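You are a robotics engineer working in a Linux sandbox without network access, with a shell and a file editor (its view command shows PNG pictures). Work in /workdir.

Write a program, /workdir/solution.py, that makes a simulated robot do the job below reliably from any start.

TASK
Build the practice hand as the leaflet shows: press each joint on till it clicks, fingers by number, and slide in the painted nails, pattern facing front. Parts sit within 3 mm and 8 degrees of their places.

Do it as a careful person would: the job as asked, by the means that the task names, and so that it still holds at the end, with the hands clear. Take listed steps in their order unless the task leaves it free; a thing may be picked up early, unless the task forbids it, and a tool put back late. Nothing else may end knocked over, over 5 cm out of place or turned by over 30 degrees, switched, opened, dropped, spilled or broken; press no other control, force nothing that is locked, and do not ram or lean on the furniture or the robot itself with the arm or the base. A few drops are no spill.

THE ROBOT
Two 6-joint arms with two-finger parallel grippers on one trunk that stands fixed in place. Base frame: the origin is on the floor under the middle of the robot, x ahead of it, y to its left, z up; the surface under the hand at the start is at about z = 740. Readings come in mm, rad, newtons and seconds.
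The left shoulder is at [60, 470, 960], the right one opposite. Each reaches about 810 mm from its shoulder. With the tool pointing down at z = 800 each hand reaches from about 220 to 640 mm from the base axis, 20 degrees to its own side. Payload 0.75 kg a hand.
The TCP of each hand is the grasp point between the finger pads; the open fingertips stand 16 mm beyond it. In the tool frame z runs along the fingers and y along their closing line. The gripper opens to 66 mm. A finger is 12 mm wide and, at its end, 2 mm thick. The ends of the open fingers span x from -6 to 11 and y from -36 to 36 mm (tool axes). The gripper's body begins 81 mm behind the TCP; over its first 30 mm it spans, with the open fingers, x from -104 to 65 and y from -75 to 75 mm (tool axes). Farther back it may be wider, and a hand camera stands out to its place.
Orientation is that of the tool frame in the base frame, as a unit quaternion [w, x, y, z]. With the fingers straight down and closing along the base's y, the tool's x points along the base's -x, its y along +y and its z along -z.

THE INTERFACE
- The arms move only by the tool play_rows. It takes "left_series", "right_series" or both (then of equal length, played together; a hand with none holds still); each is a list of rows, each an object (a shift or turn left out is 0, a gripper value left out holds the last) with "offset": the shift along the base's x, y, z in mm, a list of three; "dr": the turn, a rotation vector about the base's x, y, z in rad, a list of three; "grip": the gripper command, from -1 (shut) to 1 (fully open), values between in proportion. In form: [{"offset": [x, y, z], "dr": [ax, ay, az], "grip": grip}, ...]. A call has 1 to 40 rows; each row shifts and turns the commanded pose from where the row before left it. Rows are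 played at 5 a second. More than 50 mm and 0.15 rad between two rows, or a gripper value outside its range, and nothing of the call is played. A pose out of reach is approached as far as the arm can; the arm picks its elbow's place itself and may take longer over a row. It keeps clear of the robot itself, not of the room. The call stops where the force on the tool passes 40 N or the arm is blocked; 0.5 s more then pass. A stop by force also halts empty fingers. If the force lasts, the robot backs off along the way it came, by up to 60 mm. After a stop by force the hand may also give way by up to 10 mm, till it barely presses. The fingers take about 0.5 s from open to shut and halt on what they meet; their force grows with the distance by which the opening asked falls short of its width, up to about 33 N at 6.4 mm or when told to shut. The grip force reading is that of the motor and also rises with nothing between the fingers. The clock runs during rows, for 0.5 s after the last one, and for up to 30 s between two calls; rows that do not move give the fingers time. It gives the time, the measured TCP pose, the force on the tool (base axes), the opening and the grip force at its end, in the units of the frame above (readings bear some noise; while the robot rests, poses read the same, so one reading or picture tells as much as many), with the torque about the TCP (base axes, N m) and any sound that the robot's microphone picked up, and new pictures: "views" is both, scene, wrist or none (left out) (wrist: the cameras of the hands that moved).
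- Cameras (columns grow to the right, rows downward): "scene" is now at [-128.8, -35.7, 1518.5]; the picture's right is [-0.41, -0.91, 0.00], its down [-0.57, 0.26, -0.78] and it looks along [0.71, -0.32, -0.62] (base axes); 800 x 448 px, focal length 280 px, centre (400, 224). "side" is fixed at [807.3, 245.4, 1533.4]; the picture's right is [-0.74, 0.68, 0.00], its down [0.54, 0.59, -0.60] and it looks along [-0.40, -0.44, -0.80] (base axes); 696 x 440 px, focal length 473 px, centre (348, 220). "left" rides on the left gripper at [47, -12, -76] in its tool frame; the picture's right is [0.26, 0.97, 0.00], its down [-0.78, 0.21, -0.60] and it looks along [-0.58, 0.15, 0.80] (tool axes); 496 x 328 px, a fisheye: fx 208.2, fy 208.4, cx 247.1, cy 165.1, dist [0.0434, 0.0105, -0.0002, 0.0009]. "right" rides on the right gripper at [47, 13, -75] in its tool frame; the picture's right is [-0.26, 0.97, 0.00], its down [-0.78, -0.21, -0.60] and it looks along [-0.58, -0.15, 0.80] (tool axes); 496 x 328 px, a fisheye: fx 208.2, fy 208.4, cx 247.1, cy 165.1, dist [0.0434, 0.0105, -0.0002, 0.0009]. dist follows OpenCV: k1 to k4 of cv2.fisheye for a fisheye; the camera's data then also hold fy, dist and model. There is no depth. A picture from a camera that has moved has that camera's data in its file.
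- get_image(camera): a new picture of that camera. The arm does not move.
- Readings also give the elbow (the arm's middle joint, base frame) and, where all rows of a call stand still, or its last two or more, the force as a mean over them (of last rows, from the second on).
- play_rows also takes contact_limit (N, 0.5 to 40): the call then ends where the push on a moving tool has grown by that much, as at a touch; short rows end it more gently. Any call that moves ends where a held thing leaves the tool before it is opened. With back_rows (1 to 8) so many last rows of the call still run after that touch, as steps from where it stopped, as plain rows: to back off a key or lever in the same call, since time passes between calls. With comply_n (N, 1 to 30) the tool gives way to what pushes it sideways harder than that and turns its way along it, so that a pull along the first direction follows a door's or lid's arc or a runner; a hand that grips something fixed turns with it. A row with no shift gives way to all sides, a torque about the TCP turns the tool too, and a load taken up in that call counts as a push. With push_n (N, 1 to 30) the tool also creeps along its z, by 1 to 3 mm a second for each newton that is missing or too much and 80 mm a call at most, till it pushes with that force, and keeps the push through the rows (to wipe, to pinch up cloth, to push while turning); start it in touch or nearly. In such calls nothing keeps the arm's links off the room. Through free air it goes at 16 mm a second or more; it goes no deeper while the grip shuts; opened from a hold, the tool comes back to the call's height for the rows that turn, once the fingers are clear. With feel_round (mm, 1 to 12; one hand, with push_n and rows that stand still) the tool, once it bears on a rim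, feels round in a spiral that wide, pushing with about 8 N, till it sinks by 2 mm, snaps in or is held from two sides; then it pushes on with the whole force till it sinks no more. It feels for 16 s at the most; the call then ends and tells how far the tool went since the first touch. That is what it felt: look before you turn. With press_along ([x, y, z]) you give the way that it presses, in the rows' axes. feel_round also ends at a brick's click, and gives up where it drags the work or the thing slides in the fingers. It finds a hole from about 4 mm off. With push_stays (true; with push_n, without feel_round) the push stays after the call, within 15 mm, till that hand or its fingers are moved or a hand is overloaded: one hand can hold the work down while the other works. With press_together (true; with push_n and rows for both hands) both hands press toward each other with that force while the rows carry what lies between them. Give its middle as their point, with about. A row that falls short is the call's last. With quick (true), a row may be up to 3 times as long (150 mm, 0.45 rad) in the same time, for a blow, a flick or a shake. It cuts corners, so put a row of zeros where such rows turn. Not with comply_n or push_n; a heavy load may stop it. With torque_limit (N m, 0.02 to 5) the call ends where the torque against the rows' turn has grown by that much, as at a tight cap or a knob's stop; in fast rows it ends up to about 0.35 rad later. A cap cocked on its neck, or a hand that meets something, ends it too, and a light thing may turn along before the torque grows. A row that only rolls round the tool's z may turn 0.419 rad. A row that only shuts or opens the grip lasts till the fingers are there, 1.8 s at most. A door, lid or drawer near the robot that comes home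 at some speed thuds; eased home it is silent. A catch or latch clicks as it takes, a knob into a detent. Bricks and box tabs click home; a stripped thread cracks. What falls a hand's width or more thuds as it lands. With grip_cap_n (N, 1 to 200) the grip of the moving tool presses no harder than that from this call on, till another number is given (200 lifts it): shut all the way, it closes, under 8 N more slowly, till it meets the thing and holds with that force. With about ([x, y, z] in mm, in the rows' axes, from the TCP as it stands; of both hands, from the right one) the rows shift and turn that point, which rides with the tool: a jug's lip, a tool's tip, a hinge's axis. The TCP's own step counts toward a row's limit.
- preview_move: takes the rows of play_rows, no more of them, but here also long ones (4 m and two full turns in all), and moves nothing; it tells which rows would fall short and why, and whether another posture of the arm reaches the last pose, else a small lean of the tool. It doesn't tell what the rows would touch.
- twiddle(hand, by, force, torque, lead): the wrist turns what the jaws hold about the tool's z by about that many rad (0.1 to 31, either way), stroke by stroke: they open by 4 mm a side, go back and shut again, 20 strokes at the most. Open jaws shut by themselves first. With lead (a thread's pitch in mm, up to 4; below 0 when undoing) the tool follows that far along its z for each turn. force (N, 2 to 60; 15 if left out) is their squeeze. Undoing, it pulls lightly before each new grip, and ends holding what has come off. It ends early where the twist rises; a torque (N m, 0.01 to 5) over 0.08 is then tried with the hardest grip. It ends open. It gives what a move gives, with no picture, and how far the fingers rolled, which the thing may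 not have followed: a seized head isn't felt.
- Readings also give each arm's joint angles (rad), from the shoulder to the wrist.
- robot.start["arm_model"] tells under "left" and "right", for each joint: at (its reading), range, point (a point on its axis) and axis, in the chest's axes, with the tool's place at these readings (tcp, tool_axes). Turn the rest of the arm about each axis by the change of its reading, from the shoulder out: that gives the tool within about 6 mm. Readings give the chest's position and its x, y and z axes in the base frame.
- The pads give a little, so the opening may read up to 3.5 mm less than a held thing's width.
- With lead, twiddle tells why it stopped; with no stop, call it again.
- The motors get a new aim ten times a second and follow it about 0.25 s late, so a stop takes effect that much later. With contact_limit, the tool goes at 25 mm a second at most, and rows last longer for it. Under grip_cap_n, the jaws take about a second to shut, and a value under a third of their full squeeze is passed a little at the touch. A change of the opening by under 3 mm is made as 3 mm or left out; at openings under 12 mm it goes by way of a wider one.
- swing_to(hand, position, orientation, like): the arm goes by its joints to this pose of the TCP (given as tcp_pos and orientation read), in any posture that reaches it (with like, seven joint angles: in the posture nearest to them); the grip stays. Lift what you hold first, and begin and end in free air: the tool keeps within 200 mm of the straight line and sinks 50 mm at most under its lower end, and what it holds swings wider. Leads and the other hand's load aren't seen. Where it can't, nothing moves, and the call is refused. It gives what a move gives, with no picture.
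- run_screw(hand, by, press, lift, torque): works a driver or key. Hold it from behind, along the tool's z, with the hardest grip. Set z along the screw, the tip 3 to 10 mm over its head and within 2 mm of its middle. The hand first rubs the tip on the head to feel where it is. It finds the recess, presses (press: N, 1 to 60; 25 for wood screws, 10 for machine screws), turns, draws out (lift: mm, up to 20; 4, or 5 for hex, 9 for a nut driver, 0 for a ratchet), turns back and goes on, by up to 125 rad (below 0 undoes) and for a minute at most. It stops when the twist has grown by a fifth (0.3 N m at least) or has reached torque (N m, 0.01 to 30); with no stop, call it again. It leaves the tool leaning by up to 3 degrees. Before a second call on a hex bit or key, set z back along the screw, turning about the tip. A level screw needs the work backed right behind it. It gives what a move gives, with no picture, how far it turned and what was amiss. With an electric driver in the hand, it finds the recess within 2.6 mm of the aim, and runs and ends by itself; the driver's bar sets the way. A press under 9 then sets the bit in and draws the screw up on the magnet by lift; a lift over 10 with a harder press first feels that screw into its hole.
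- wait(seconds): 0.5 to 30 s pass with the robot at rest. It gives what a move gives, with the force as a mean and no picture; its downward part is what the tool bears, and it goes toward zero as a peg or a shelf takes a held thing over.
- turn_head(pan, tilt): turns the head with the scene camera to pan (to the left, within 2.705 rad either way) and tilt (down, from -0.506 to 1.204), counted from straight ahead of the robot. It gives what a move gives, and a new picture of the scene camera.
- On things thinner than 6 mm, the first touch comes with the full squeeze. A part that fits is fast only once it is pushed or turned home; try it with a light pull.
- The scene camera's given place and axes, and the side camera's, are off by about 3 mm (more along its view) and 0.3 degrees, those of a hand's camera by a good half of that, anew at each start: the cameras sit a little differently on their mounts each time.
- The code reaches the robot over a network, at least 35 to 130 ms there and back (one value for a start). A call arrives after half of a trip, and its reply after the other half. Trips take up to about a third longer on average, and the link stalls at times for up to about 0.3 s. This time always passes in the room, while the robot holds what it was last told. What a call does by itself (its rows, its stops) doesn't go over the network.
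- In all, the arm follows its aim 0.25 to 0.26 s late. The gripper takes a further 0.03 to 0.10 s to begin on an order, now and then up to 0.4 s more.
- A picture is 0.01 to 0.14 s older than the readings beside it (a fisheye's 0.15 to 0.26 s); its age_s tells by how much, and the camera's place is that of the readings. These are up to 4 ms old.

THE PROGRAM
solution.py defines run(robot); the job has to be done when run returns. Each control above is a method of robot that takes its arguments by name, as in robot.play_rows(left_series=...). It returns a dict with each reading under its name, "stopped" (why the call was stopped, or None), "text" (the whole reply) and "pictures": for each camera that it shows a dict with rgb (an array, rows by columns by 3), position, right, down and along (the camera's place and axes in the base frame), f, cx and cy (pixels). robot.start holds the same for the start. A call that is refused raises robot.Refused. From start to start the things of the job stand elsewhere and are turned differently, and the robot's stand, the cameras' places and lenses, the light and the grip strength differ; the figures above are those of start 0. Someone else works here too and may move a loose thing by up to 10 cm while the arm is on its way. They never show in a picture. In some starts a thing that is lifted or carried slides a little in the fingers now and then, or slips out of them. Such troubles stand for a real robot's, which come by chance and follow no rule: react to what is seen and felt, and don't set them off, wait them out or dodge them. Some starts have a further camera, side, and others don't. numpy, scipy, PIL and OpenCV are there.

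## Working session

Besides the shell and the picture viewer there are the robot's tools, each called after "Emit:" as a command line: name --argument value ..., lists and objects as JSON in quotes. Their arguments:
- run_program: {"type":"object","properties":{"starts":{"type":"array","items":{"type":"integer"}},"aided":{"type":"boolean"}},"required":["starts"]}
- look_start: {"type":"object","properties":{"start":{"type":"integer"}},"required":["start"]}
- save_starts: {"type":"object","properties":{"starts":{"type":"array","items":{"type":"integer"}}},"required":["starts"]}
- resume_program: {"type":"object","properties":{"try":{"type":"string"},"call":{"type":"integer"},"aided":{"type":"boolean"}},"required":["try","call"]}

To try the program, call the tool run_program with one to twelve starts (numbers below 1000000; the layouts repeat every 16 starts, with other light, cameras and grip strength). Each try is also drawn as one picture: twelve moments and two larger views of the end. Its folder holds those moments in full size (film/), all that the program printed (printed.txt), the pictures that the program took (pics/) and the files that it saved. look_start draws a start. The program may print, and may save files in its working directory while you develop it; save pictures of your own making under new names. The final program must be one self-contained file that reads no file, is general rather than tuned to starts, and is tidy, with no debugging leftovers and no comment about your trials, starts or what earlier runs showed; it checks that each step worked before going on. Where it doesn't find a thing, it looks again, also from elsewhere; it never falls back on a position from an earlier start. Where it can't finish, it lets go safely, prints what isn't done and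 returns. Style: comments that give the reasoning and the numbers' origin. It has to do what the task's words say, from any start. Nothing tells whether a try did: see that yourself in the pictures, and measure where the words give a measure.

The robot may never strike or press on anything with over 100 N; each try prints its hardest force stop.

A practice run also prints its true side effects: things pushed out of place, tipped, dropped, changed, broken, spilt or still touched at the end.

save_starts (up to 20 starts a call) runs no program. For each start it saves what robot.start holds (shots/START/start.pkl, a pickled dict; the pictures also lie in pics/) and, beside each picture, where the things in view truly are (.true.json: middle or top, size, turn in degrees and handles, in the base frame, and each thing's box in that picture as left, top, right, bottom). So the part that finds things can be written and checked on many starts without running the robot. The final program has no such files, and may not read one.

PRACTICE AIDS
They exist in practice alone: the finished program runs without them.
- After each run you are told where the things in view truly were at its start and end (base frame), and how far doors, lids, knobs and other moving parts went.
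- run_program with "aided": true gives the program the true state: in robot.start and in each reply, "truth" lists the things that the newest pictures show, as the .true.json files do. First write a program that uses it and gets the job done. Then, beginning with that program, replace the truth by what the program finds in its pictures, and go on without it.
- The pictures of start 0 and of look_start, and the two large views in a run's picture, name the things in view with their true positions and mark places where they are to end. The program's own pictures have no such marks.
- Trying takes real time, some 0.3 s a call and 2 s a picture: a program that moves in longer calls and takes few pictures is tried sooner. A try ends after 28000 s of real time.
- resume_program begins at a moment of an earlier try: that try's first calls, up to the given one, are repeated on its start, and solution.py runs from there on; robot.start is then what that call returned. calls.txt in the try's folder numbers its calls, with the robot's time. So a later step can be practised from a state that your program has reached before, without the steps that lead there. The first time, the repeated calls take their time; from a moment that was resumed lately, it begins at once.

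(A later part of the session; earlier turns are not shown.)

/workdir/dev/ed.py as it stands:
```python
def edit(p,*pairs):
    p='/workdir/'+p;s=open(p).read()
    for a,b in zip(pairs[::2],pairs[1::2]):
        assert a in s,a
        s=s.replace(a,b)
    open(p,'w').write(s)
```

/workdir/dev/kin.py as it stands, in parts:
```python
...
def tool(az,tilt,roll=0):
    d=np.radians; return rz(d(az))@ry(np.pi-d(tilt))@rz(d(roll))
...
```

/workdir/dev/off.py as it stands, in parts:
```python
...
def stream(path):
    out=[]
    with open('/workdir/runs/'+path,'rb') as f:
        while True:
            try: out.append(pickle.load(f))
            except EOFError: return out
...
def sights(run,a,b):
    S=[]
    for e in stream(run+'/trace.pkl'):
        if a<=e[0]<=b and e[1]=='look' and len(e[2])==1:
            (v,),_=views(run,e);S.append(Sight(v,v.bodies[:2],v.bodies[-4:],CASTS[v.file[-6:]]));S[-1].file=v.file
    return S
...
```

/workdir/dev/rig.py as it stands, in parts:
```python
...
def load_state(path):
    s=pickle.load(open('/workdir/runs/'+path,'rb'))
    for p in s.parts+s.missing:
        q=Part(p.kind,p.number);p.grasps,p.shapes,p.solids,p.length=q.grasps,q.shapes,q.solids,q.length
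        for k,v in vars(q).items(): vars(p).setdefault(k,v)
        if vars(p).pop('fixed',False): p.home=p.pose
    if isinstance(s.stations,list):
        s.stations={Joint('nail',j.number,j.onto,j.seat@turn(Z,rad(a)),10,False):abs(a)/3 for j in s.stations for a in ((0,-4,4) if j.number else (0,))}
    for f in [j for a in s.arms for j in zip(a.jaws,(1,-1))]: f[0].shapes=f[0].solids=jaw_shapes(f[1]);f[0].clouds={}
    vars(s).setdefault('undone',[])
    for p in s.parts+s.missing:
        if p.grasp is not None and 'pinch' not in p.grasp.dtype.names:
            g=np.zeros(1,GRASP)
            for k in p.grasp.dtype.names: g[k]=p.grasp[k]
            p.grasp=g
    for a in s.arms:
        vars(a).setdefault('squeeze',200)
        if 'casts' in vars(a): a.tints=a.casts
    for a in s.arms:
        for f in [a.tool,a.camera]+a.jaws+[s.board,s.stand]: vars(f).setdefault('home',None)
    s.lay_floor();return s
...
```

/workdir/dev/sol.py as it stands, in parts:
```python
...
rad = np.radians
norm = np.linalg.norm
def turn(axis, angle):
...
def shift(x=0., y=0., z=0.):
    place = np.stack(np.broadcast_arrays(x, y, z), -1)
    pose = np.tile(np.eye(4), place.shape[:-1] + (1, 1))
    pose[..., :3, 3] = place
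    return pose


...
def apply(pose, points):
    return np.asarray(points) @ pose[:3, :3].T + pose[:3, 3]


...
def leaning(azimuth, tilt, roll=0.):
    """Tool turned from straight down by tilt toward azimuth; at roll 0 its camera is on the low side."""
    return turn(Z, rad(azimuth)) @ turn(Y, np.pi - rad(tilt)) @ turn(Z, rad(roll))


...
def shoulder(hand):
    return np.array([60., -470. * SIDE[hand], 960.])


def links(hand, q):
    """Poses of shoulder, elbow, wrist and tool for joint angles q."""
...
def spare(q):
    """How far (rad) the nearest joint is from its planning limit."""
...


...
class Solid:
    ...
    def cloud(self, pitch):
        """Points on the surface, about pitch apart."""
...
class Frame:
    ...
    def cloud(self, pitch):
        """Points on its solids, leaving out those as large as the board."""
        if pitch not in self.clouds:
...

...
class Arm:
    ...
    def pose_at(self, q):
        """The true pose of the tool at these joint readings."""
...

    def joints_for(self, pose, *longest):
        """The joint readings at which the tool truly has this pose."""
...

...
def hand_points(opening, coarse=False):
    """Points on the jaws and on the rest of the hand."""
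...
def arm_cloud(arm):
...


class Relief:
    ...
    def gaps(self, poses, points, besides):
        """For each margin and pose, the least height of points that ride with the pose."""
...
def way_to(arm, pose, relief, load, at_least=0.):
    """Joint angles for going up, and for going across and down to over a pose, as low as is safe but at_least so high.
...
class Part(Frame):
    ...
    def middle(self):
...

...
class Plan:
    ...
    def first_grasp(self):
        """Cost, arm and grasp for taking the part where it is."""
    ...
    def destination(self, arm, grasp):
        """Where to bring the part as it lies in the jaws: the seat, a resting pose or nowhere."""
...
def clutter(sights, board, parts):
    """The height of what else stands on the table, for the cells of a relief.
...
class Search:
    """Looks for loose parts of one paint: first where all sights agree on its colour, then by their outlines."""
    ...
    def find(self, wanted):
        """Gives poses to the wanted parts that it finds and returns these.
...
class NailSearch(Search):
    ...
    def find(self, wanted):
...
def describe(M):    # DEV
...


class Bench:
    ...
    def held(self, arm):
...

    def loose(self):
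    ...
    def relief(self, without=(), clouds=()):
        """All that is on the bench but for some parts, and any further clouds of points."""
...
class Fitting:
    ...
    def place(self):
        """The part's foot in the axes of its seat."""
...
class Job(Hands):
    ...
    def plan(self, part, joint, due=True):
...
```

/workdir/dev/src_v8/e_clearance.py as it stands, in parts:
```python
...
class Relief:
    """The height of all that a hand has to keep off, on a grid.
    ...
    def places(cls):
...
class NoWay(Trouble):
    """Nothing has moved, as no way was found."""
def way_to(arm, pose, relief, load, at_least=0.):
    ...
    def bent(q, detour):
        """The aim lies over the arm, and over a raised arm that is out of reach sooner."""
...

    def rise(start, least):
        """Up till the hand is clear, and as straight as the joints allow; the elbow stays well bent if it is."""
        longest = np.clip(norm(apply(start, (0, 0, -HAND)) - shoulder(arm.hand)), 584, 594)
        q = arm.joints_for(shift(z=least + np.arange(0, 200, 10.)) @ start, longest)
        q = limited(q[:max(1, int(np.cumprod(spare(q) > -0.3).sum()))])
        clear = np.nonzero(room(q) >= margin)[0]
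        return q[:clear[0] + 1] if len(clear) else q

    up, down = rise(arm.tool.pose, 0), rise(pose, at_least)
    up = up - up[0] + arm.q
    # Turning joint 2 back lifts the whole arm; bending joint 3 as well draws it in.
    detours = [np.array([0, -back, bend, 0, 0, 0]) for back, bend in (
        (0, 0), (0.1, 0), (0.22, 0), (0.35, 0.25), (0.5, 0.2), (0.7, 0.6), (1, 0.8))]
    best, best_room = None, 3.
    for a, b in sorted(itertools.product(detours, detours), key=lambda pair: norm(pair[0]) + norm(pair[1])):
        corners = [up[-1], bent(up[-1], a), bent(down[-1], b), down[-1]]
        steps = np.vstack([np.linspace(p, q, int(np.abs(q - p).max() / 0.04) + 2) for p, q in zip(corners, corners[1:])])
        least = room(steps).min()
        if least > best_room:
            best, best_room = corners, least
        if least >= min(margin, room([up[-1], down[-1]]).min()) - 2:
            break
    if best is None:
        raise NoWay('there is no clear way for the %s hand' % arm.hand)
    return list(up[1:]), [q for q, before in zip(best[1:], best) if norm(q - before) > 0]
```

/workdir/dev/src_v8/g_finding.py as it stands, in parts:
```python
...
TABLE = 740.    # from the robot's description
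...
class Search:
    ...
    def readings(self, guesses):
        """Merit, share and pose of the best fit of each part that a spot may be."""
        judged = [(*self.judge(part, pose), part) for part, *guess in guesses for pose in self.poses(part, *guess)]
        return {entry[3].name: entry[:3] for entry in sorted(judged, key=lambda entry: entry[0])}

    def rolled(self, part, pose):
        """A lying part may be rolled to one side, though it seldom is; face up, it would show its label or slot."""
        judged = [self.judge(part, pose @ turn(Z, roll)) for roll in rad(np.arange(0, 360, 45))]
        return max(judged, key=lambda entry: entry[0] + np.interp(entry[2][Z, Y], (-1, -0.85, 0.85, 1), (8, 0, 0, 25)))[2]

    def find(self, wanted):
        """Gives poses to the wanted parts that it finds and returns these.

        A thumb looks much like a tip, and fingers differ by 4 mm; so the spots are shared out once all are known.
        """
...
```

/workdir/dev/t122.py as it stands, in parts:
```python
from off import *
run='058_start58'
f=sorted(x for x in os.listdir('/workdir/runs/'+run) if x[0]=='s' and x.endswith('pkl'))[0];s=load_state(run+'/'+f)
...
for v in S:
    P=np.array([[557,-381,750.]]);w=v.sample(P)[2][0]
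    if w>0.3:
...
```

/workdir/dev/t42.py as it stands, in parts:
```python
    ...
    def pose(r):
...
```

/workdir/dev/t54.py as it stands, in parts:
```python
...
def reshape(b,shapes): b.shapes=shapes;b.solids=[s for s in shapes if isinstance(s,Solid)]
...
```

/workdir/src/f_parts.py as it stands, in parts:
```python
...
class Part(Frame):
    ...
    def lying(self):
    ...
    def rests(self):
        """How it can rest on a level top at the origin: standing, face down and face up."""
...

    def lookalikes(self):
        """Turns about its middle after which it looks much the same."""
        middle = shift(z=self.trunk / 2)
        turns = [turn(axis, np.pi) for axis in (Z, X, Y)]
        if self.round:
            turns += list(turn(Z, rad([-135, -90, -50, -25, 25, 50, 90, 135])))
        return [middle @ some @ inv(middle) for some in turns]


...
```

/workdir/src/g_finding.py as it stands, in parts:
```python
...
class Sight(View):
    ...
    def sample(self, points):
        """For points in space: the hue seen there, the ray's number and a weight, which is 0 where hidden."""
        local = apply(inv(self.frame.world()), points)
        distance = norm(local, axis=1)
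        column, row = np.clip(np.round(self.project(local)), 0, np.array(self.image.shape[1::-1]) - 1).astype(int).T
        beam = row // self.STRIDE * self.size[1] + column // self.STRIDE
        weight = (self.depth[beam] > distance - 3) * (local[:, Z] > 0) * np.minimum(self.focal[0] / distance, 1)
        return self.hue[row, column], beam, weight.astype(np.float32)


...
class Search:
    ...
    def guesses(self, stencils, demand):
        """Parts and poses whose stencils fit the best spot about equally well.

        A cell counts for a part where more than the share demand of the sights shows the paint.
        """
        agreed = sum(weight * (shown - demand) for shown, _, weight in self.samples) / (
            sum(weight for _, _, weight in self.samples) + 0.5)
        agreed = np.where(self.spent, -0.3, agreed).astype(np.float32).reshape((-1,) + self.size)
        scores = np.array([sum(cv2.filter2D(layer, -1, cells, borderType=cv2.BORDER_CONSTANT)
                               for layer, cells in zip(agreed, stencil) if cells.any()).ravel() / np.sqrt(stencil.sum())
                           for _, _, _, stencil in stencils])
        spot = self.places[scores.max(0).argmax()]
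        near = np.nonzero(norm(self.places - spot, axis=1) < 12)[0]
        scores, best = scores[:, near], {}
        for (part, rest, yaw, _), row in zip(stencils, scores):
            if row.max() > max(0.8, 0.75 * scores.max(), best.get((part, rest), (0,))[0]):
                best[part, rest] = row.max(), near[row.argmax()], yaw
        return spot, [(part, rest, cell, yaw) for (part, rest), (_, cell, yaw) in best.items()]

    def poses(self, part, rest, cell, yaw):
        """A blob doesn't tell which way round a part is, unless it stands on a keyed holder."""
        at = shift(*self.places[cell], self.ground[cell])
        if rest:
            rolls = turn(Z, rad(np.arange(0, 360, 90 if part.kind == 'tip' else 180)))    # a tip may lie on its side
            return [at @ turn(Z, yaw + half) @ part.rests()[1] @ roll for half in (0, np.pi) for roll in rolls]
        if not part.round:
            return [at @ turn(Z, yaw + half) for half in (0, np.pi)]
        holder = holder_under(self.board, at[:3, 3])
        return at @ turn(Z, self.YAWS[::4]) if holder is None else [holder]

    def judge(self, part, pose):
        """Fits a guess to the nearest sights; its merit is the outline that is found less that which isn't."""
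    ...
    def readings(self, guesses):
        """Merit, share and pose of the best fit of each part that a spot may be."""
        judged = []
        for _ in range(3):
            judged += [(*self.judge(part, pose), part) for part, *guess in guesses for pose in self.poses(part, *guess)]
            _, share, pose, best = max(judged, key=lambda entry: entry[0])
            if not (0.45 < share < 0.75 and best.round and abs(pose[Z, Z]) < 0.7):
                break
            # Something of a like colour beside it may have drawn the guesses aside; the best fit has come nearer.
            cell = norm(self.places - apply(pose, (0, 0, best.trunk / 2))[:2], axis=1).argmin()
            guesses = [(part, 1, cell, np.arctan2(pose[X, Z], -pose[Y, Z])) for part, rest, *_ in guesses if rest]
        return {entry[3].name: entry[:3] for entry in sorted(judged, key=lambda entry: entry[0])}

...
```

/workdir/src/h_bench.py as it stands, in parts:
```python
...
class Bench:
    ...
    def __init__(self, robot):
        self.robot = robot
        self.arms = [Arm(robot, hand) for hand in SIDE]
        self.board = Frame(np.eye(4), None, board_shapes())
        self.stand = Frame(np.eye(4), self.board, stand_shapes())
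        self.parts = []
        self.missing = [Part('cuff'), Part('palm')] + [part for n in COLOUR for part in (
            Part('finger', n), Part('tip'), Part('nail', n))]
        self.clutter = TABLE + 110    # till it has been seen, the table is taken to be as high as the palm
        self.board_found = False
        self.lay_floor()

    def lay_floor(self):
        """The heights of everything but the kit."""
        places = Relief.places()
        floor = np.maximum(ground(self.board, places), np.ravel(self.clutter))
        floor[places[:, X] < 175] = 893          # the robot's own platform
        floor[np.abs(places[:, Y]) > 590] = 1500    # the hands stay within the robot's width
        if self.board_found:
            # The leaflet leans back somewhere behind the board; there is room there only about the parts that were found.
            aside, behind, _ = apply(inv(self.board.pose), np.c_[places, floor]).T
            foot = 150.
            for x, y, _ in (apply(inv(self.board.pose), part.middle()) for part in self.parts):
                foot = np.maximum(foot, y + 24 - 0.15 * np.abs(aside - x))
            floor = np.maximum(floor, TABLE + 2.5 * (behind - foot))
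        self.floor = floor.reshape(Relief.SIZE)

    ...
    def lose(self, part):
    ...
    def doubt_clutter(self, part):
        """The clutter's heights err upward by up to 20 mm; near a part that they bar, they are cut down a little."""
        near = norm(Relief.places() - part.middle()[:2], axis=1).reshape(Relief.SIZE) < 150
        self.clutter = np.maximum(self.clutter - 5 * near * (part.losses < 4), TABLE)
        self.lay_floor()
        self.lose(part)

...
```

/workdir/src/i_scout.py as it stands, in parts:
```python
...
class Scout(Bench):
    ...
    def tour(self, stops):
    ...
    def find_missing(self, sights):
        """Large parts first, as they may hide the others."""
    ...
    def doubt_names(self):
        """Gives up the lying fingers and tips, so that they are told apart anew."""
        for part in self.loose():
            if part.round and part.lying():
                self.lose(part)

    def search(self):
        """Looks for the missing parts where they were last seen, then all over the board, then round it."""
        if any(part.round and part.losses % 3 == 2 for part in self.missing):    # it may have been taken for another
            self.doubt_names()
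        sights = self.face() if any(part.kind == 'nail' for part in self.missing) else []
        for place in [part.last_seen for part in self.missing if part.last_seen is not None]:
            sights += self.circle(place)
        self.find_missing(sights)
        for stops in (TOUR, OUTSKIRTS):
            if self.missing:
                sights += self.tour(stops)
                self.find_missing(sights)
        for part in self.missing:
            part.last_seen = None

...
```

```bash
cd /workdir/dev; cat > t123.py <<'E'
from off import *
s=load_state('060_start30/s0808.pkl');arm=s.arms[0];p=s.held(arm)
print('q',arm.q,'spare',spare(arm.q),'tool',arm.tool.pose[:3,3],describe(arm.tool.pose),'left q',s.arms[1].q)
print([(q.name,q.middle()) for q in s.loose()])
load=apply(p.pose,p.cloud(4));rel=s.relief([p],[arm_cloud(s.arms[1])]);pts=np.vstack(hand_points(round(arm.width),True)+(load,))
def room(q):
    q=np.asarray(q);return rel.gaps(links(arm.hand,q)[2],FOREARM_POINTS,[13])[0],rel.gaps(arm.pose_at(q),pts,[13])[0]
start=arm.tool.pose;longest=np.clip(norm(apply(start,(0,0,-HAND))-shoulder(arm.hand)),584,594)
q=arm.joints_for(shift(z=np.arange(0,200,20.))@start,longest);print(q,spare(q),*room(q),sep='\n')
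E
python t123.py; dev=1; grep -n "spot\|found" ../runs/060_start31/notes.txt | head -34 | cut -c1-150
```

```text
q [ 1.15  0.76  1.52 -0.87  0.83 -1.23] spare 0.42599999999999993 tool [382.76 -54.31 778.2 ] az-7 t38H left q [ 0.01 -0.57  2.11 -0.02  1.4   0.01]
[('nail 4', array([ 606.29, -161.3 ,  769.  ])), ('nail 3', array([ 606.47, -201.29,  769.  ])), ('nail 1', array([ 606.65, -241.29,  769.  ])), ('nail 5', array([ 606.83, -281.29,  769.01])), ('nail 2', array([ 607.02, -321.29,  769.01])), ('tip', array([390.  ,  25.  , 757.65]))]
[[ 1.15  0.77  1.52 -0.87  0.83 -1.22]
 [ 1.15  0.73  1.52 -0.84  0.86 -1.26]
 [ 1.15  0.68  1.52 -0.82  0.88 -1.3 ]
 [ 1.15  0.65  1.51 -0.8   0.92 -1.34]
 [ 1.15  0.61  1.5  -0.77  0.95 -1.38]
 [ 1.15  0.58  1.49 -0.75  0.98 -1.43]
 [ 1.15  0.55  1.47 -0.73  1.02 -1.47]
 [ 1.15  0.52  1.44 -0.71  1.06 -1.51]
 [ 1.15  0.49  1.41 -0.69  1.1  -1.54]
 [ 1.15  0.47  1.38 -0.68  1.14 -1.58]]
[0.42 0.46 0.51 0.54 0.58 0.61 0.64 0.67 0.7  0.72]
[ 57.81  75.61  93.34 111.04 128.7  146.37 164.04 181.73 199.46 217.25]
[ 21.9  41.9  61.9  81.9 101.9 121.9 141.9 161.9 181.9 201.9]
17:[36]    spot [490. 154.] cuff 613 0.89
18:[36] found cuff [489.2 154.  758.6]
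19:[36]    spot [592. 126.] palm 1265 0.84
20:[36] found palm [590.9 125.7 790.1]
21:[36]    spot [ 550. -216.] tip 160 0.89, finger 1 41 0.58, finger 5 21 0.54, finger 2 -13 0.48
22:[36]    spot [ 470. -144.] finger 2 284 0.89, finger 4 150 0.74, tip 122 0.72, finger 5 83 0.60
23:[36]    spot [ 516. -200.] tip 213 0.89, finger 1 117 0.66, finger 5 74 0.60
24:[36]    spot [ 730. -332.] tip 415 0.92, finger 1 357 0.88, finger 5 349 0.84, finger 2 309 0.76
25:[36]    spot [ 422. -280.] finger 1 202 0.89, tip 155 0.78
26:[36]    spot [ 668. -352.] finger 1 385 0.98, tip 115 0.69, finger 5 60 0.58
27:[36]    spot [ 468. -102.] tip 219 0.95, finger 5 91 0.62, finger 1 67 0.59
28:[36]    spot [ 478. -316.] finger 3 316 0.89, finger 4 89 0.68, finger 5 -96 0.40, finger 2 -99 0.44
29:[36]    spot [ 478. -196.] finger 4 376 0.93, finger 3 137 0.75, finger 2 59 0.74, finger 5 -54 0.46
30:[36]    spot [ 480. -236.] finger 5 336 0.94, finger 1 196 0.69, tip -142 0.51
31:[36] found tip [ 549.5 -215.9  756.9] lying
32:[36] found finger 2 [ 468.5 -143.   756.5] lying
33:[36] found tip [ 515.6 -198.4  757. ] lying
34:[36] found tip [ 729.4 -332.1  749.5] lying
35:[36] found tip [ 422.8 -282.4  748.2] lying
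36:[36] found finger 1 [ 664.3 -350.2  752. ] lying
37:[36] found tip [ 465.  -100.4  756.5] lying
38:[36] found finger 3 [ 478.3 -316.6  774.5]
39:[36] found finger 4 [ 478.1 -196.4  771.9]
40:[36] found finger 5 [ 478.1 -236.4  765.5]
155:[187]    spot [400. -62.] finger 1 7 0.51
156:[187]    spot [786.  10.] finger 1 -16 0.19
173:[221]    spot [402. -62.] finger 1 22 0.54
187:[249]    spot [404. -62.] finger 1 12 0.52
188:[249]    spot [792. -24.] finger 1 -139 0.17
189:[249] TROUBLE the finger 1 was not found
207:[285]    spot [404. -62.] finger 1 23 0.54
221:[313]    spot [404. -62.] finger 1 12 0.52
222:[313]    spot [792. -24.] finger 1 -133 0.17
223:[313] TROUBLE the finger 1 was not found
```

```bash
cd /workdir/dev; cat >> t123.py <<'E'
class J(Exception): pass
j=next(j for j in s.joints if not j.part);plan=s.plan(p,j,True);place=plan.destination(arm,p.grasp);print('place',place[:3,3],place[:3,2]);goal=place@inv(p.pose);print(describe(goal),goal[:3,3])
longest=np.clip(norm(apply(goal,(0,0,-HAND))-shoulder(arm.hand)),584,594)
q=arm.joints_for(shift(z=20+np.arange(0,200,20.))@goal,longest);print(q,spare(q),*room(q),sep='\n')
print('let_go');tools=shift(*np.transpose(SPOTS),TABLE)@leaning(0,0);print(np.c_[SPOTS,s.relief([p]).gaps(tools,-UP[None],[50])[0],spare(arm.joints_for(tools))])
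E
python t123.py | tail -45
sed -i 's/058_start58/060_start31/; s/557,-381,750\./667,-352,752./' t122.py; python t122.py >/dev/null
```

```text
[[ 1.15  0.77  1.52 -0.87  0.83 -1.22]
 [ 1.15  0.73  1.52 -0.84  0.86 -1.26]
 [ 1.15  0.68  1.52 -0.82  0.88 -1.3 ]
 [ 1.15  0.65  1.51 -0.8   0.92 -1.34]
 [ 1.15  0.61  1.5  -0.77  0.95 -1.38]
 [ 1.15  0.58  1.49 -0.75  0.98 -1.43]
 [ 1.15  0.55  1.47 -0.73  1.02 -1.47]
 [ 1.15  0.52  1.44 -0.71  1.06 -1.51]
 [ 1.15  0.49  1.41 -0.69  1.1  -1.54]
 [ 1.15  0.47  1.38 -0.68  1.14 -1.58]]
[0.42 0.46 0.51 0.54 0.58 0.61 0.64 0.67 0.7  0.72]
[ 57.81  75.61  93.34 111.04 128.7  146.37 164.04 181.73 199.46 217.25]
[ 21.9  41.9  61.9  81.9 101.9 121.9 141.9 161.9 181.9 201.9]
place [390. -60. 740.] [0. 0. 1.]
az74 t55 [387.76 -67.23 763.32]
[[ 0.74  0.65  2.    2.24  0.54 -2.65]
 [ 0.74  0.59  2.01  2.18  0.51 -2.58]
 [ 0.74  0.53  2.02  2.11  0.48 -2.49]
 [ 0.74  0.48  2.02  2.03  0.46 -2.4 ]
 [ 0.74  0.43  2.02  1.93  0.44 -2.29]
 [ 0.74  0.38  2.01  1.82  0.42 -2.17]
 [ 0.74  0.33  2.    1.7   0.41 -2.04]
 [ 0.73  0.28  1.98  1.58  0.41 -1.9 ]
 [ 0.73  0.24  1.96  1.45  0.41 -1.76]
 [ 0.73  0.2   1.94  1.33  0.42 -1.62]]
[0.16 0.21 0.18 0.16 0.14 0.12 0.11 0.11 0.11 0.12]
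[112.03 127.67 143.08 158.38 179.06 193.38 207.72 222.25 232.59 227.94]
[ 20.  40.  60.  80. 100. 120. 140. 160. 180. 200.]
let_go
[[ 390.    -60.     -7.      0.29]
 [ 335.    -60.      1.      0.39]
 [ 390.     25.    -34.3    -0.03]
 [ 335.     25.    -22.4     0.14]
 [ 390.   -145.     -7.      0.47]
 [ 335.   -145.      1.      0.38]
 [ 390.    110.     -7.     -0.3 ]
 [ 335.    110.      1.     -0.3 ]
 [ 390.   -230.     -7.      0.34]
 [ 335.   -230.      1.      0.24]
 [ 390.    195.     -7.     -0.3 ]
 [ 335.    195.      1.     -0.3 ]
 [ 390.   -315.      1.      0.23]
 [ 335.   -315.      1.      0.12]
 [ 390.    280.      1.     -0.3 ]
 [ 335.    280.      1.     -0.3 ]]
```

View /workdir/v/a.png

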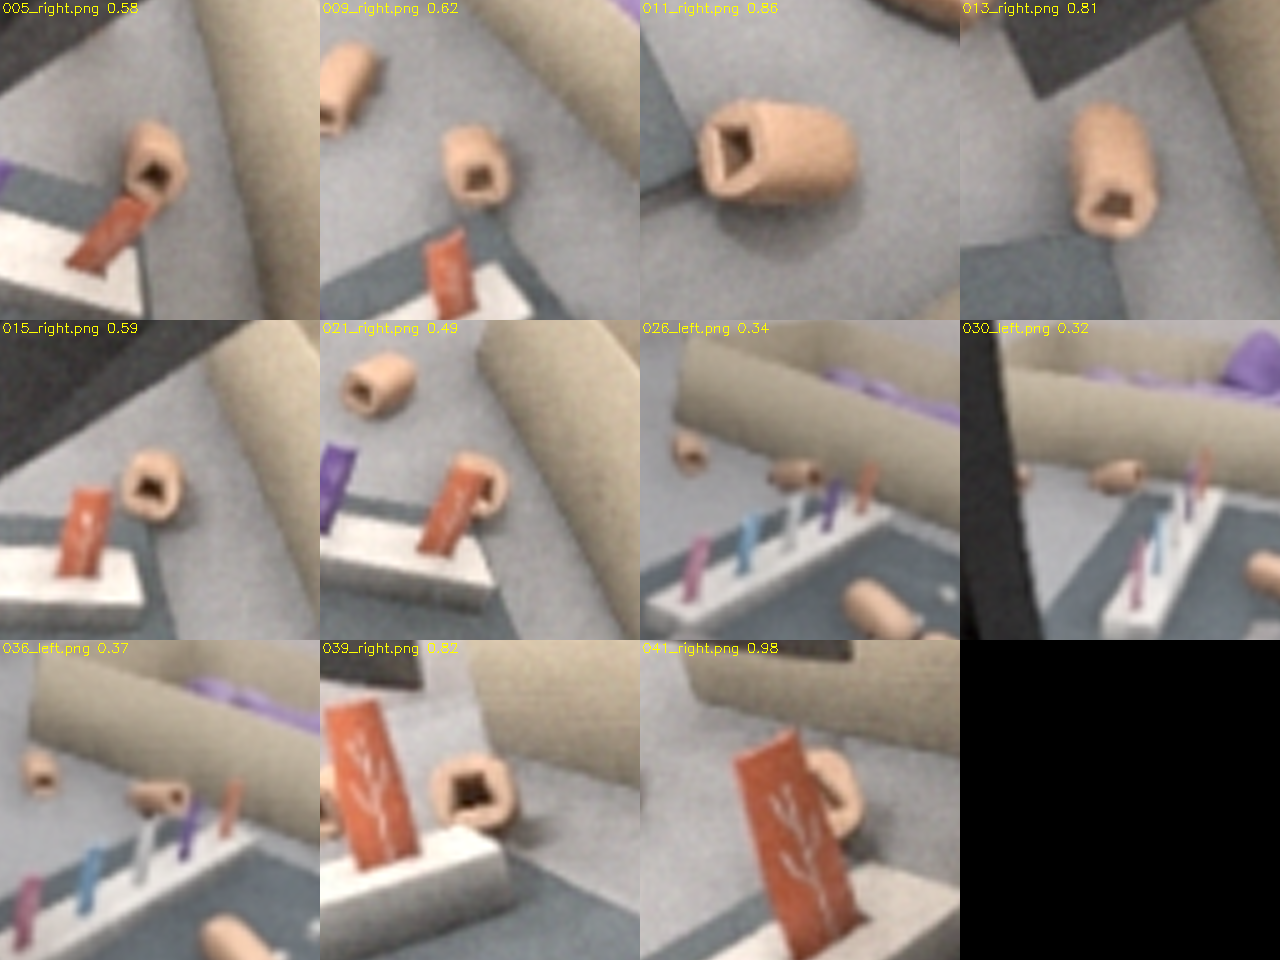

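```bash
cd /workdir/dev; cat >> t123.py <<'E'
print('----')
try: print(way_to(arm,goal,rel,load,20))
except NoWay as e: print(e)
a,b=arm.q,q[0]
for back,bend in ((0,0),(0.22,0),(0.5,0.2),(1,0.8)):
    d=np.array([0,-back,bend,0,0,0]);C=[a,a+d,b+d,b]
    for p_,q_ in zip(C,C[1:]):
        st=np.linspace(p_,q_,8);f,h=room(st);print(back,'fore',f.round(),'hand',h.round())
E
python t123.py | sed -n '/----/,$p'
```

```text
----
there is no clear way for the right hand
0 fore [59. 59. 59. 59. 59. 59. 59. 59.] hand [-49. -49. -49. -49. -49. -49. -49. -49.]
0 fore [ 59.  38.  41.  69. 143. 144. 141. 112.] hand [ -49.  -60.  -83. -149.  -98.  -52.   12.   20.]
0 fore [112. 112. 112. 112. 112. 112. 112. 112.] hand [20. 20. 20. 20. 20. 20. 20. 20.]
0.22 fore [ 59.  72.  86.  99. 113. 126. 139. 153.] hand [-49.  39.  55.  72.  88. 105. 122. 139.]
0.22 fore [153. 133. 135. 158. 221. 223. 182. 172.] hand [139.  82.  31.  17.  25.  33. 125. 131.]
0.22 fore [172. 164. 155. 147. 138. 129. 121. 112.] hand [131. 118. 102.  85.  69.  52.  36.  20.]
0.5 fore [ 59.  84.  92. 117. 141. 164. 186. 207.] hand [-49.  52.   3.  28.  52.  58.  81. 104.]
0.5 fore [207. 200. 200. 205. 229. 207. 178. 162.] hand [104.  93.  76.  19.  39.  88. 104. 140.]
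0.5 fore [162. 147. 152. 136. 142. 125. 130. 112.] hand [140. 136. 152. 130. 103.  76.  48.  20.]
1 fore [ 59.  81. 116. 147. 152. 159. 173. 181.] hand [-49. -29.   7.  38.  50.  52.  66.  75.]
1 fore [181. 172. 169. 149. 136. 131. 121. 108.] hand [ 75.  38.  -7. -30. -16.   5.  23.  27.]
1 fore [108. 107. 122. 121. 102.  78.  97. 112.] hand [27. 40. 45. 73. 82. 74. 59. 20.]
```

```bash
cd /workdir; python - <<'E'
import sys;sys.path.insert(0,'/workdir/dev')
from ed import edit
edit('src/e_clearance.py',
'''    def rise(start, least):
''','''    def rise(start, least, extra, first=None):
''',
'''        clear = np.nonzero(room(q) >= margin)[0]
        return q[:clear[0] + 1] if len(clear) else q

    up, down = rise(arm.tool.pose, 0), rise(pose, at_least)
    up = up - up[0] + arm.q
''','''        q = q if first is None else q - q[0] + first
        clear = np.nonzero(room(q) >= margin)[0]
        return q[:clear[0] + 1 + extra // 10] if len(clear) else q

''',
'''    best, best_room = None, 3.
    for a, b in sorted(itertools.product(detours, detours), key=lambda pair: norm(pair[0]) + norm(pair[1])):
        corners = [up[-1], bent(up[-1], a), bent(down[-1], b), down[-1]]
        steps = np.vstack([np.linspace(p, q, int(np.abs(q - p).max() / 0.04) + 2) for p, q in zip(corners, corners[1:])])
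        least = room(steps).min()
        if least > best_room:
            best, best_room = corners, least
        if least >= min(margin, room([up[-1], down[-1]]).min()) - 2:
            break
    if best is None:
        raise NoWay('there is no clear way for the %s hand' % arm.hand)
    return list(up[1:]), [q for q, before in zip(best[1:], best) if norm(q - before) > 0]
''','''    for extra_up, extra_down in ((0, 0), (60, 0), (60, 60)):
        up, down = rise(arm.tool.pose, 0, extra_up, arm.q), rise(pose, at_least, extra_down)
        best, best_room = None, 3.
        for a, b in sorted(itertools.product(detours, detours), key=lambda pair: norm(pair[0]) + norm(pair[1])):
            corners = [up[-1], bent(up[-1], a), bent(down[-1], b), down[-1]]
            least = room(np.vstack([np.linspace(p, q, int(np.abs(q - p).max() / 0.04) + 2)
                                    for p, q in zip(corners, corners[1:])])).min()
            if least > best_room:
                best, best_room = corners, least
            if least >= min(margin, room([up[-1], down[-1]]).min()) - 2:
                break
        if best:
            return list(up[1:]), [q for q, before in zip(best[1:], best) if norm(q - before) > 0]
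    raise NoWay('there is no clear way for the %s hand' % arm.hand)
''')
edit('src/g_finding.py',
'''        judged = []
        for _ in range(3):
            judged += [(*self.judge(part, pose), part) for part, *guess in guesses for pose in self.poses(part, *guess)]
            _, share, pose, best = max(judged, key=lambda entry: entry[0])
            if not (0.45 < share < 0.75 and best.round and abs(pose[Z, Z]) < 0.7):
                break
            # Something of a like colour beside it may have drawn the guesses aside; the best fit has come nearer.
            cell = norm(self.places - apply(pose, (0, 0, best.trunk / 2))[:2], axis=1).argmin()
            guesses = [(part, 1, cell, np.arctan2(pose[X, Z], -pose[Y, Z])) for part, rest, *_ in guesses if rest]
''','''        judged = [(*self.judge(part, pose), part) for part, *guess in guesses for pose in self.poses(part, *guess)]
        for _ in range(2):
            _, share, pose, best = max(judged, key=lambda entry: entry[0])
            # A blob is drawn aside by things of a like colour, and doesn't show that a part is propped
            # up; so each lying part starts again from either end of the best fit.
            if best.round and abs(pose[Z, Z]) < 0.7 and share > 0.45:
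                ends = pose, pose @ shift(z=best.trunk) @ turn(X, np.pi)
                judged += [(*self.judge(part, end @ roll), part) for part, rest, *_ in guesses if rest
                           for end in ends for roll in part.rolls()]
            if share > 0.75:
                break
''',
'''            rolls = turn(Z, rad(np.arange(0, 360, 90 if part.kind == 'tip' else 180)))    # a tip may lie on its side
            return [at @ turn(Z, yaw + half) @ part.rests()[1] @ roll for half in (0, np.pi) for roll in rolls]
''','''            return [at @ turn(Z, yaw + half) @ part.rests()[1] @ roll for half in (0, np.pi) for roll in part.rolls()]
''')
edit('src/f_parts.py',
'''    def lookalikes(self):
''','''    def rolls(self):
        """Turns about its axis after which it lies as well; a tip is flat-sided."""
        return turn(Z, rad(np.arange(0, 360, 90 if self.kind == 'tip' else 180)))

    def lookalikes(self):
''')
edit('src/i_scout.py',
'''                sights += self.tour(stops)
                self.find_missing(sights)
        for part''','''                sights += self.tour(stops)
                self.doubt_names()
                self.find_missing(sights)
        for part''',
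'''        """Gives up the lying fingers and tips, so that they are told apart anew."""
        for part in self.loose():
            if part.round and part.lying():
                self.lose(part)
''','''        """A missing finger or tip may have been taken for another; so the lying ones are told apart anew."""
        if any(part.round for part in self.missing):
            for part in self.loose():
                if part.round and part.lying():
                    self.lose(part)
''',
'''for part in self.missing):    # it may have been taken for another
''','''for part in self.missing):    # it keeps going missing
''')
edit('src/h_bench.py',
'''        self.board_found = False
''','''        self.cut = 0                  # how much lower it is taken to be than it looked
        self.board_found = False
''',"np.ravel(self.clutter))","np.ravel(self.clutter) - self.cut)",
'''        near = norm(Relief.places() - part.middle()[:2], axis=1).reshape(Relief.SIZE) < 150
        self.clutter = np.maximum(self.clutter - 5 * near * (part.losses < 4), TABLE)
''','''        self.cut = np.minimum(self.cut + 5 * (norm(Relief.places() - part.middle()[:2], axis=1) < 150), 20)
''')
edit('dev/rig.py',"    vars(s).setdefault('undone',[])\n","    vars(s).setdefault('undone',[]);vars(s).setdefault('cut',0)\n")
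E
python dev/build.py; cd dev; python t123.py | sed -n '/----/,+2p'; time python t121.py 060_start31 | head -20;  python t121.py 058_start58 | head -20; ./n.sh 060_start36 0 2000 | grep -B8 -A12 TROUBLE | cut -c1-150
```

```text
----
([array([ 1.15,  0.74,  1.53, -0.86,  0.84, -1.24]), array([ 1.15,  0.72,  1.53, -0.84,  0.85, -1.26]), array([ 1.15,  0.7 ,  1.53, -0.83,  0.87, -1.29]), array([ 1.15,  0.68,  1.53, -0.82,  0.88, -1.31]), array([ 1.15,  0.66,  1.52, -0.81,  0.9 , -1.33]), array([ 1.15,  0.64,  1.52, -0.79,  0.91, -1.35]), array([ 1.15,  0.62,  1.51, -0.78,  0.93, -1.37])], [array([ 1.15,  0.52,  1.51, -0.78,  0.93, -1.37]), array([ 0.74,  0.43,  2.  ,  2.24,  0.54, -2.65]), array([ 0.74,  0.65,  2.  ,  2.24,  0.54, -2.65])])
0 fore [59. 59. 59. 59. 59. 59. 59. 59.] hand [-49. -49. -49. -49. -49. -49. -49. -49.]
   spot [ 550. -218.] tip 168 0.89, finger 1 46 0.59, finger 5 17 0.53, finger 2 -17 0.47
   spot [ 470. -144.] finger 2 261 0.88, finger 4 149 0.74, tip 123 0.72, finger 5 93 0.63
   spot [ 516. -200.] tip 214 0.89, finger 1 112 0.66, finger 5 77 0.60
   spot [ 730. -332.] tip 411 0.92, finger 1 359 0.89, finger 5 334 0.82, finger 2 309 0.77
   spot [ 422. -280.] finger 1 199 0.88
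   spot [ 668. -352.] tip 445 0.98, finger 1 395 0.99, finger 5 357 0.90
   spot [ 466. -104.] tip 219 0.95, finger 5 98 0.64, finger 1 58 0.59
   spot [ 478. -316.] finger 3 321 0.89, finger 4 116 0.71, finger 2 -96 0.44, finger 5 -101 0.39
   spot [ 478. -196.] finger 4 381 0.93, finger 3 130 0.74, finger 2 64 0.74, finger 5 -53 0.46
   spot [ 480. -236.] finger 5 336 0.94, finger 1 205 0.70, tip -153 0.50
tip [ 549.48 -215.98  756.76] [0.06 1.   0.02] [-0.84  0.54  0.02]
finger 2 [ 468.54 -143.18  756.33] [ 0.05  1.   -0.02] [-1.   -0.01 -0.02]
tip [ 515.59 -198.53  756.94] [ 0.    1.   -0.03] [ 0.31 -0.95 -0.03]
tip [ 729.66 -332.2   749.21] [ 0.01  1.   -0.08] [ 0.71 -0.7  -0.08]
finger 1 [ 421.3  -279.13  748.53] [ 0.09  1.   -0.04] [ 0.43 -0.9  -0.04]
tip [ 666.95 -351.2   750.32] [-0.01  0.91 -0.42] [ 0.85 -0.32 -0.42]
tip [ 464.97 -100.62  756.44] [ 0.01  1.   -0.02] [-0.98 -0.2  -0.02]
finger 3 [ 478.37 -316.64  774.41] [0. 0. 1.] [-0.  0.  1.]
finger 4 [ 478.14 -196.5   771.87] [-0.    0.01  1.  ] [-0.01 -0.    1.  ]
finger 5 [ 478.14 -236.47  765.41] [-0.  0.  1.] [-0. -0.  1.]
   spot [ 496. -138.] finger 2 215 0.84, finger 5 170 0.78, finger 4 149 0.73, finger 1 147 0.76
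   spot [ 578. -214.] tip 226 0.96, finger 1 76 0.62, finger 5 36 0.57
   spot [528.  90.] tip 339 0.90, finger 1 270 0.76, finger 5 218 0.67
   spot [ 524. -240.] tip 226 0.96, finger 1 77 0.62, finger 5 45 0.55
   spot [ 560. -386.] tip 191 0.86, finger 1 112 0.64, finger 5 111 0.59, finger 3 37 0.46
   spot [ 708. -342.] tip 109 0.86, finger 1 32 0.59, finger 5 28 0.51, finger 2 5 0.44
   spot [ 456. -272.] finger 1 166 0.83, tip 110 0.72, finger 5 44 0.58
   spot [ 478. -316.] finger 3 346 0.93, finger 4 116 0.73, finger 2 -91 0.45, finger 5 -114 0.40
   spot [ 478. -198.] finger 4 423 0.96, finger 3 139 0.75, finger 2 68 0.74, finger 5 -55 0.46
   spot [ 480. -238.] finger 5 342 0.96, finger 1 229 0.75, tip -114 0.57
finger 2 [ 494.59 -139.2   756.49] [-0.03  1.    0.02] [-0.18 -0.98  0.02]
tip [ 577.71 -211.49  757.17] [-0.03  1.   -0.05] [-0.16  0.99 -0.05]
tip [528.51  88.94 756.44] [ 0.01  1.   -0.07] [ 0.6  -0.8  -0.07]
tip [ 524.47 -238.78  757.14] [-0.07  1.   -0.01] [-0.03  1.   -0.01]
tip [ 553.01 -379.03  750.72] [ 0.9  -0.44  0.08] [-0.96  0.26  0.08]
tip [ 706.27 -341.17  750.24] [-0.3   0.95  0.05] [0.24 0.97 0.05]
finger 1 [ 455.27 -272.29  756.68] [ 0.99  0.11 -0.06] [-0.98 -0.18 -0.06]
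finger 3 [ 478.43 -317.23  774.4 ] [0. 0. 1.] [-0.  0.  1.]
finger 4 [ 478.69 -197.14  771.79] [-0.    0.01  1.  ] [-0.01 -0.    1.  ]
finger 5 [ 478.55 -237.18  765.35] [-0.  0.  1.] [-0. -0.  1.]
[556] bear 24.0 [0.9 0.7 0.4] [6.7 2.3 22.9] [-1.8 -0.4 2.9]
[557] on tip 5 [2.7 -0. 0.9 0. 0.2 -1.9] click
[560] ===== tip 2 t=1123
[560] tip [571. -207.7 757.] right 6.8 az-40 t10H [2.2 12.1 26.6] makeshift
[567] reached [-0.7 0.1 0.3 0.4 -0. 0.6] [-0.2 1.5 1.3]
[568] gripped 17.9 [-5.6 -2.1 3.9]
[570] in hand [3.3 0.3 1.5 -2. -4.3 -13.6]
[571] TEXT ['stopped in row 5 (right hand): the held thing left the tool; the commanded pose is now the measured one'] stopped in row 5 (right hand): 
[571] TROUBLE the right hand was stopped: stopped in row 5 (right hand): the held thing left the tool; the commanded pose is now the measured one
[573] ===== tip 2 t=1152
[581] found tip [507.2 -219.1 756.8] lying
[581] tip [507.2 -219.1 756.8] right 6.2 az16 t0 [0.9 13.2 16.7] makeshift
[587] reached [0. 0.6 1.1 0.2 -0.1 -0.1] [-5.5 -3.8 1.7]
[588] gripped 18.0 [-6. -4.4 1.]
[590] in hand [-0.6 -0.2 1.2 -1.9 0.7 -0.5]
[595] put [-0.4 0.2 0.4 1.7 -0.9 0.5] [1.4 0.5 7.8] at [335. 25. 748.8] az33 t6 lying
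[597] tip [335. 25. 748.8] left 4.1 az-105 t53 [0. 9.4 26.7]
[604] reached [0.1 -0.5 0.3 0.1 0.1 0.5] [-2.8 3.3 2.7]
[605] gripped 17.7 [-1.8 1.3 2.8]
[607] in hand [1.3 -0.2 -0.7 0. -0.1 -0.2]
[612] put [1.7 -1.3 1. -0.6 -0.3 0.7] [5.3 -4.5 3.6] at [335. 25. 757.6] az-149 t37H
real	0m32.820s
user	0m34.036s
sys	0m0.436s
```

```bash
cd /workdir; df -h . | tail -1; free -g | head -2; du -sh runs/060_* ; du -sh runs; cat /sys/fs/cgroup/memory.max 2>/dev/null
```

```text
/dev/vda        252G  8.2G   74G  11% /
               total        used        free      shared  buff/cache   available
Mem:               3           0           3           0           0           3
186M	runs/060_start28
169M	runs/060_start30
266M	runs/060_start31
177M	runs/060_start36
6.3G	runs
```

```bash
cd /workdir/dev; free -m | head -2; cat > t124.py <<'E'
from off import *
import resource
def rss(t): print(t,resource.getrusage(resource.RUSAGE_SELF).ru_maxrss//1024,'MB')
Search.told=lambda *a:0
rss('import');run='060_start31'
f=sorted(x for x in os.listdir('/workdir/runs/'+run) if x[0]=='s' and x.endswith('pkl'))[0];s=load_state(run+'/'+f);rss('state')
S=sights(run,0,s.call);rss('sights %d'%len(S))
W=[p for p in s.parts+s.missing if p.round];K=[p for p in s.parts if not p.round]
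F=Search(S[:16],s.board,s.stand,K,'skin').find(W);rss('search')
clutter(S,s.board,s.parts);rss('clutter')
p=max(F,key=lambda p:p.middle()[0]);j=next(j for j in s.joints if j.name=='cuff');t=time.time();pl=s.plan(p,j);print(pl.first_grasp()[0],time.time()-t);rss('plan')
E
python t124.py
```

```text
               total        used        free      shared  buff/cache   available
Mem:            3984         376        3286          13         564        3607
import 90 MB
state 173 MB
sights 19 247 MB
search 451 MB
clutter 451 MB
8.812979944352573 2.217294931411743
plan 559 MB
```

```bash
cd /workdir; python - <<'E'
import sys;sys.path.insert(0,'/workdir/dev')
from ed import edit
edit('src/g_finding.py',"return self.hue[row, column], beam, weight.astype(np.float32)","return self.hue[row, column], beam.astype(np.int32), weight.astype(np.float32)",
"""        scores = np.array([sum(cv2.filter2D(layer, -1, cells, borderType=cv2.BORDER_CONSTANT)
                               for layer, cells in zip(agreed, stencil) if cells.any()).ravel() / np.sqrt(stencil.sum())
                           for _, _, _, stencil in stencils])
""","""        scores = np.zeros((len(stencils), len(self.places)), np.float32)
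        for row, (*_, stencil) in zip(scores, stencils):
            for layer, cells in zip(agreed, stencil / np.sqrt(stencil.sum())):
                if cells.any():
                    row += cv2.filter2D(layer, -1, cells, borderType=cv2.BORDER_CONSTANT).ravel()
""")
E
python dev/build.py; cd dev; python t124.py; cat > mon.sh <<'E'
#!/bin/bash
while true; do echo "$(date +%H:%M) $(free -m | awk 'NR==2{print $3}') $(ps -eo rss,comm | awk '$2~/python/ && $1>60000{printf "%d ",$1/1024}')" >> /tmp/mon.txt; sleep 60; done
E
chmod +x mon.sh; (setsid nohup ./mon.sh >/dev/null 2>&1 &)
```

```text
import 90 MB
state 172 MB
sights 19 247 MB
search 411 MB
clutter 411 MB
8.812979944352573 2.5462231636047363
plan 536 MB
```

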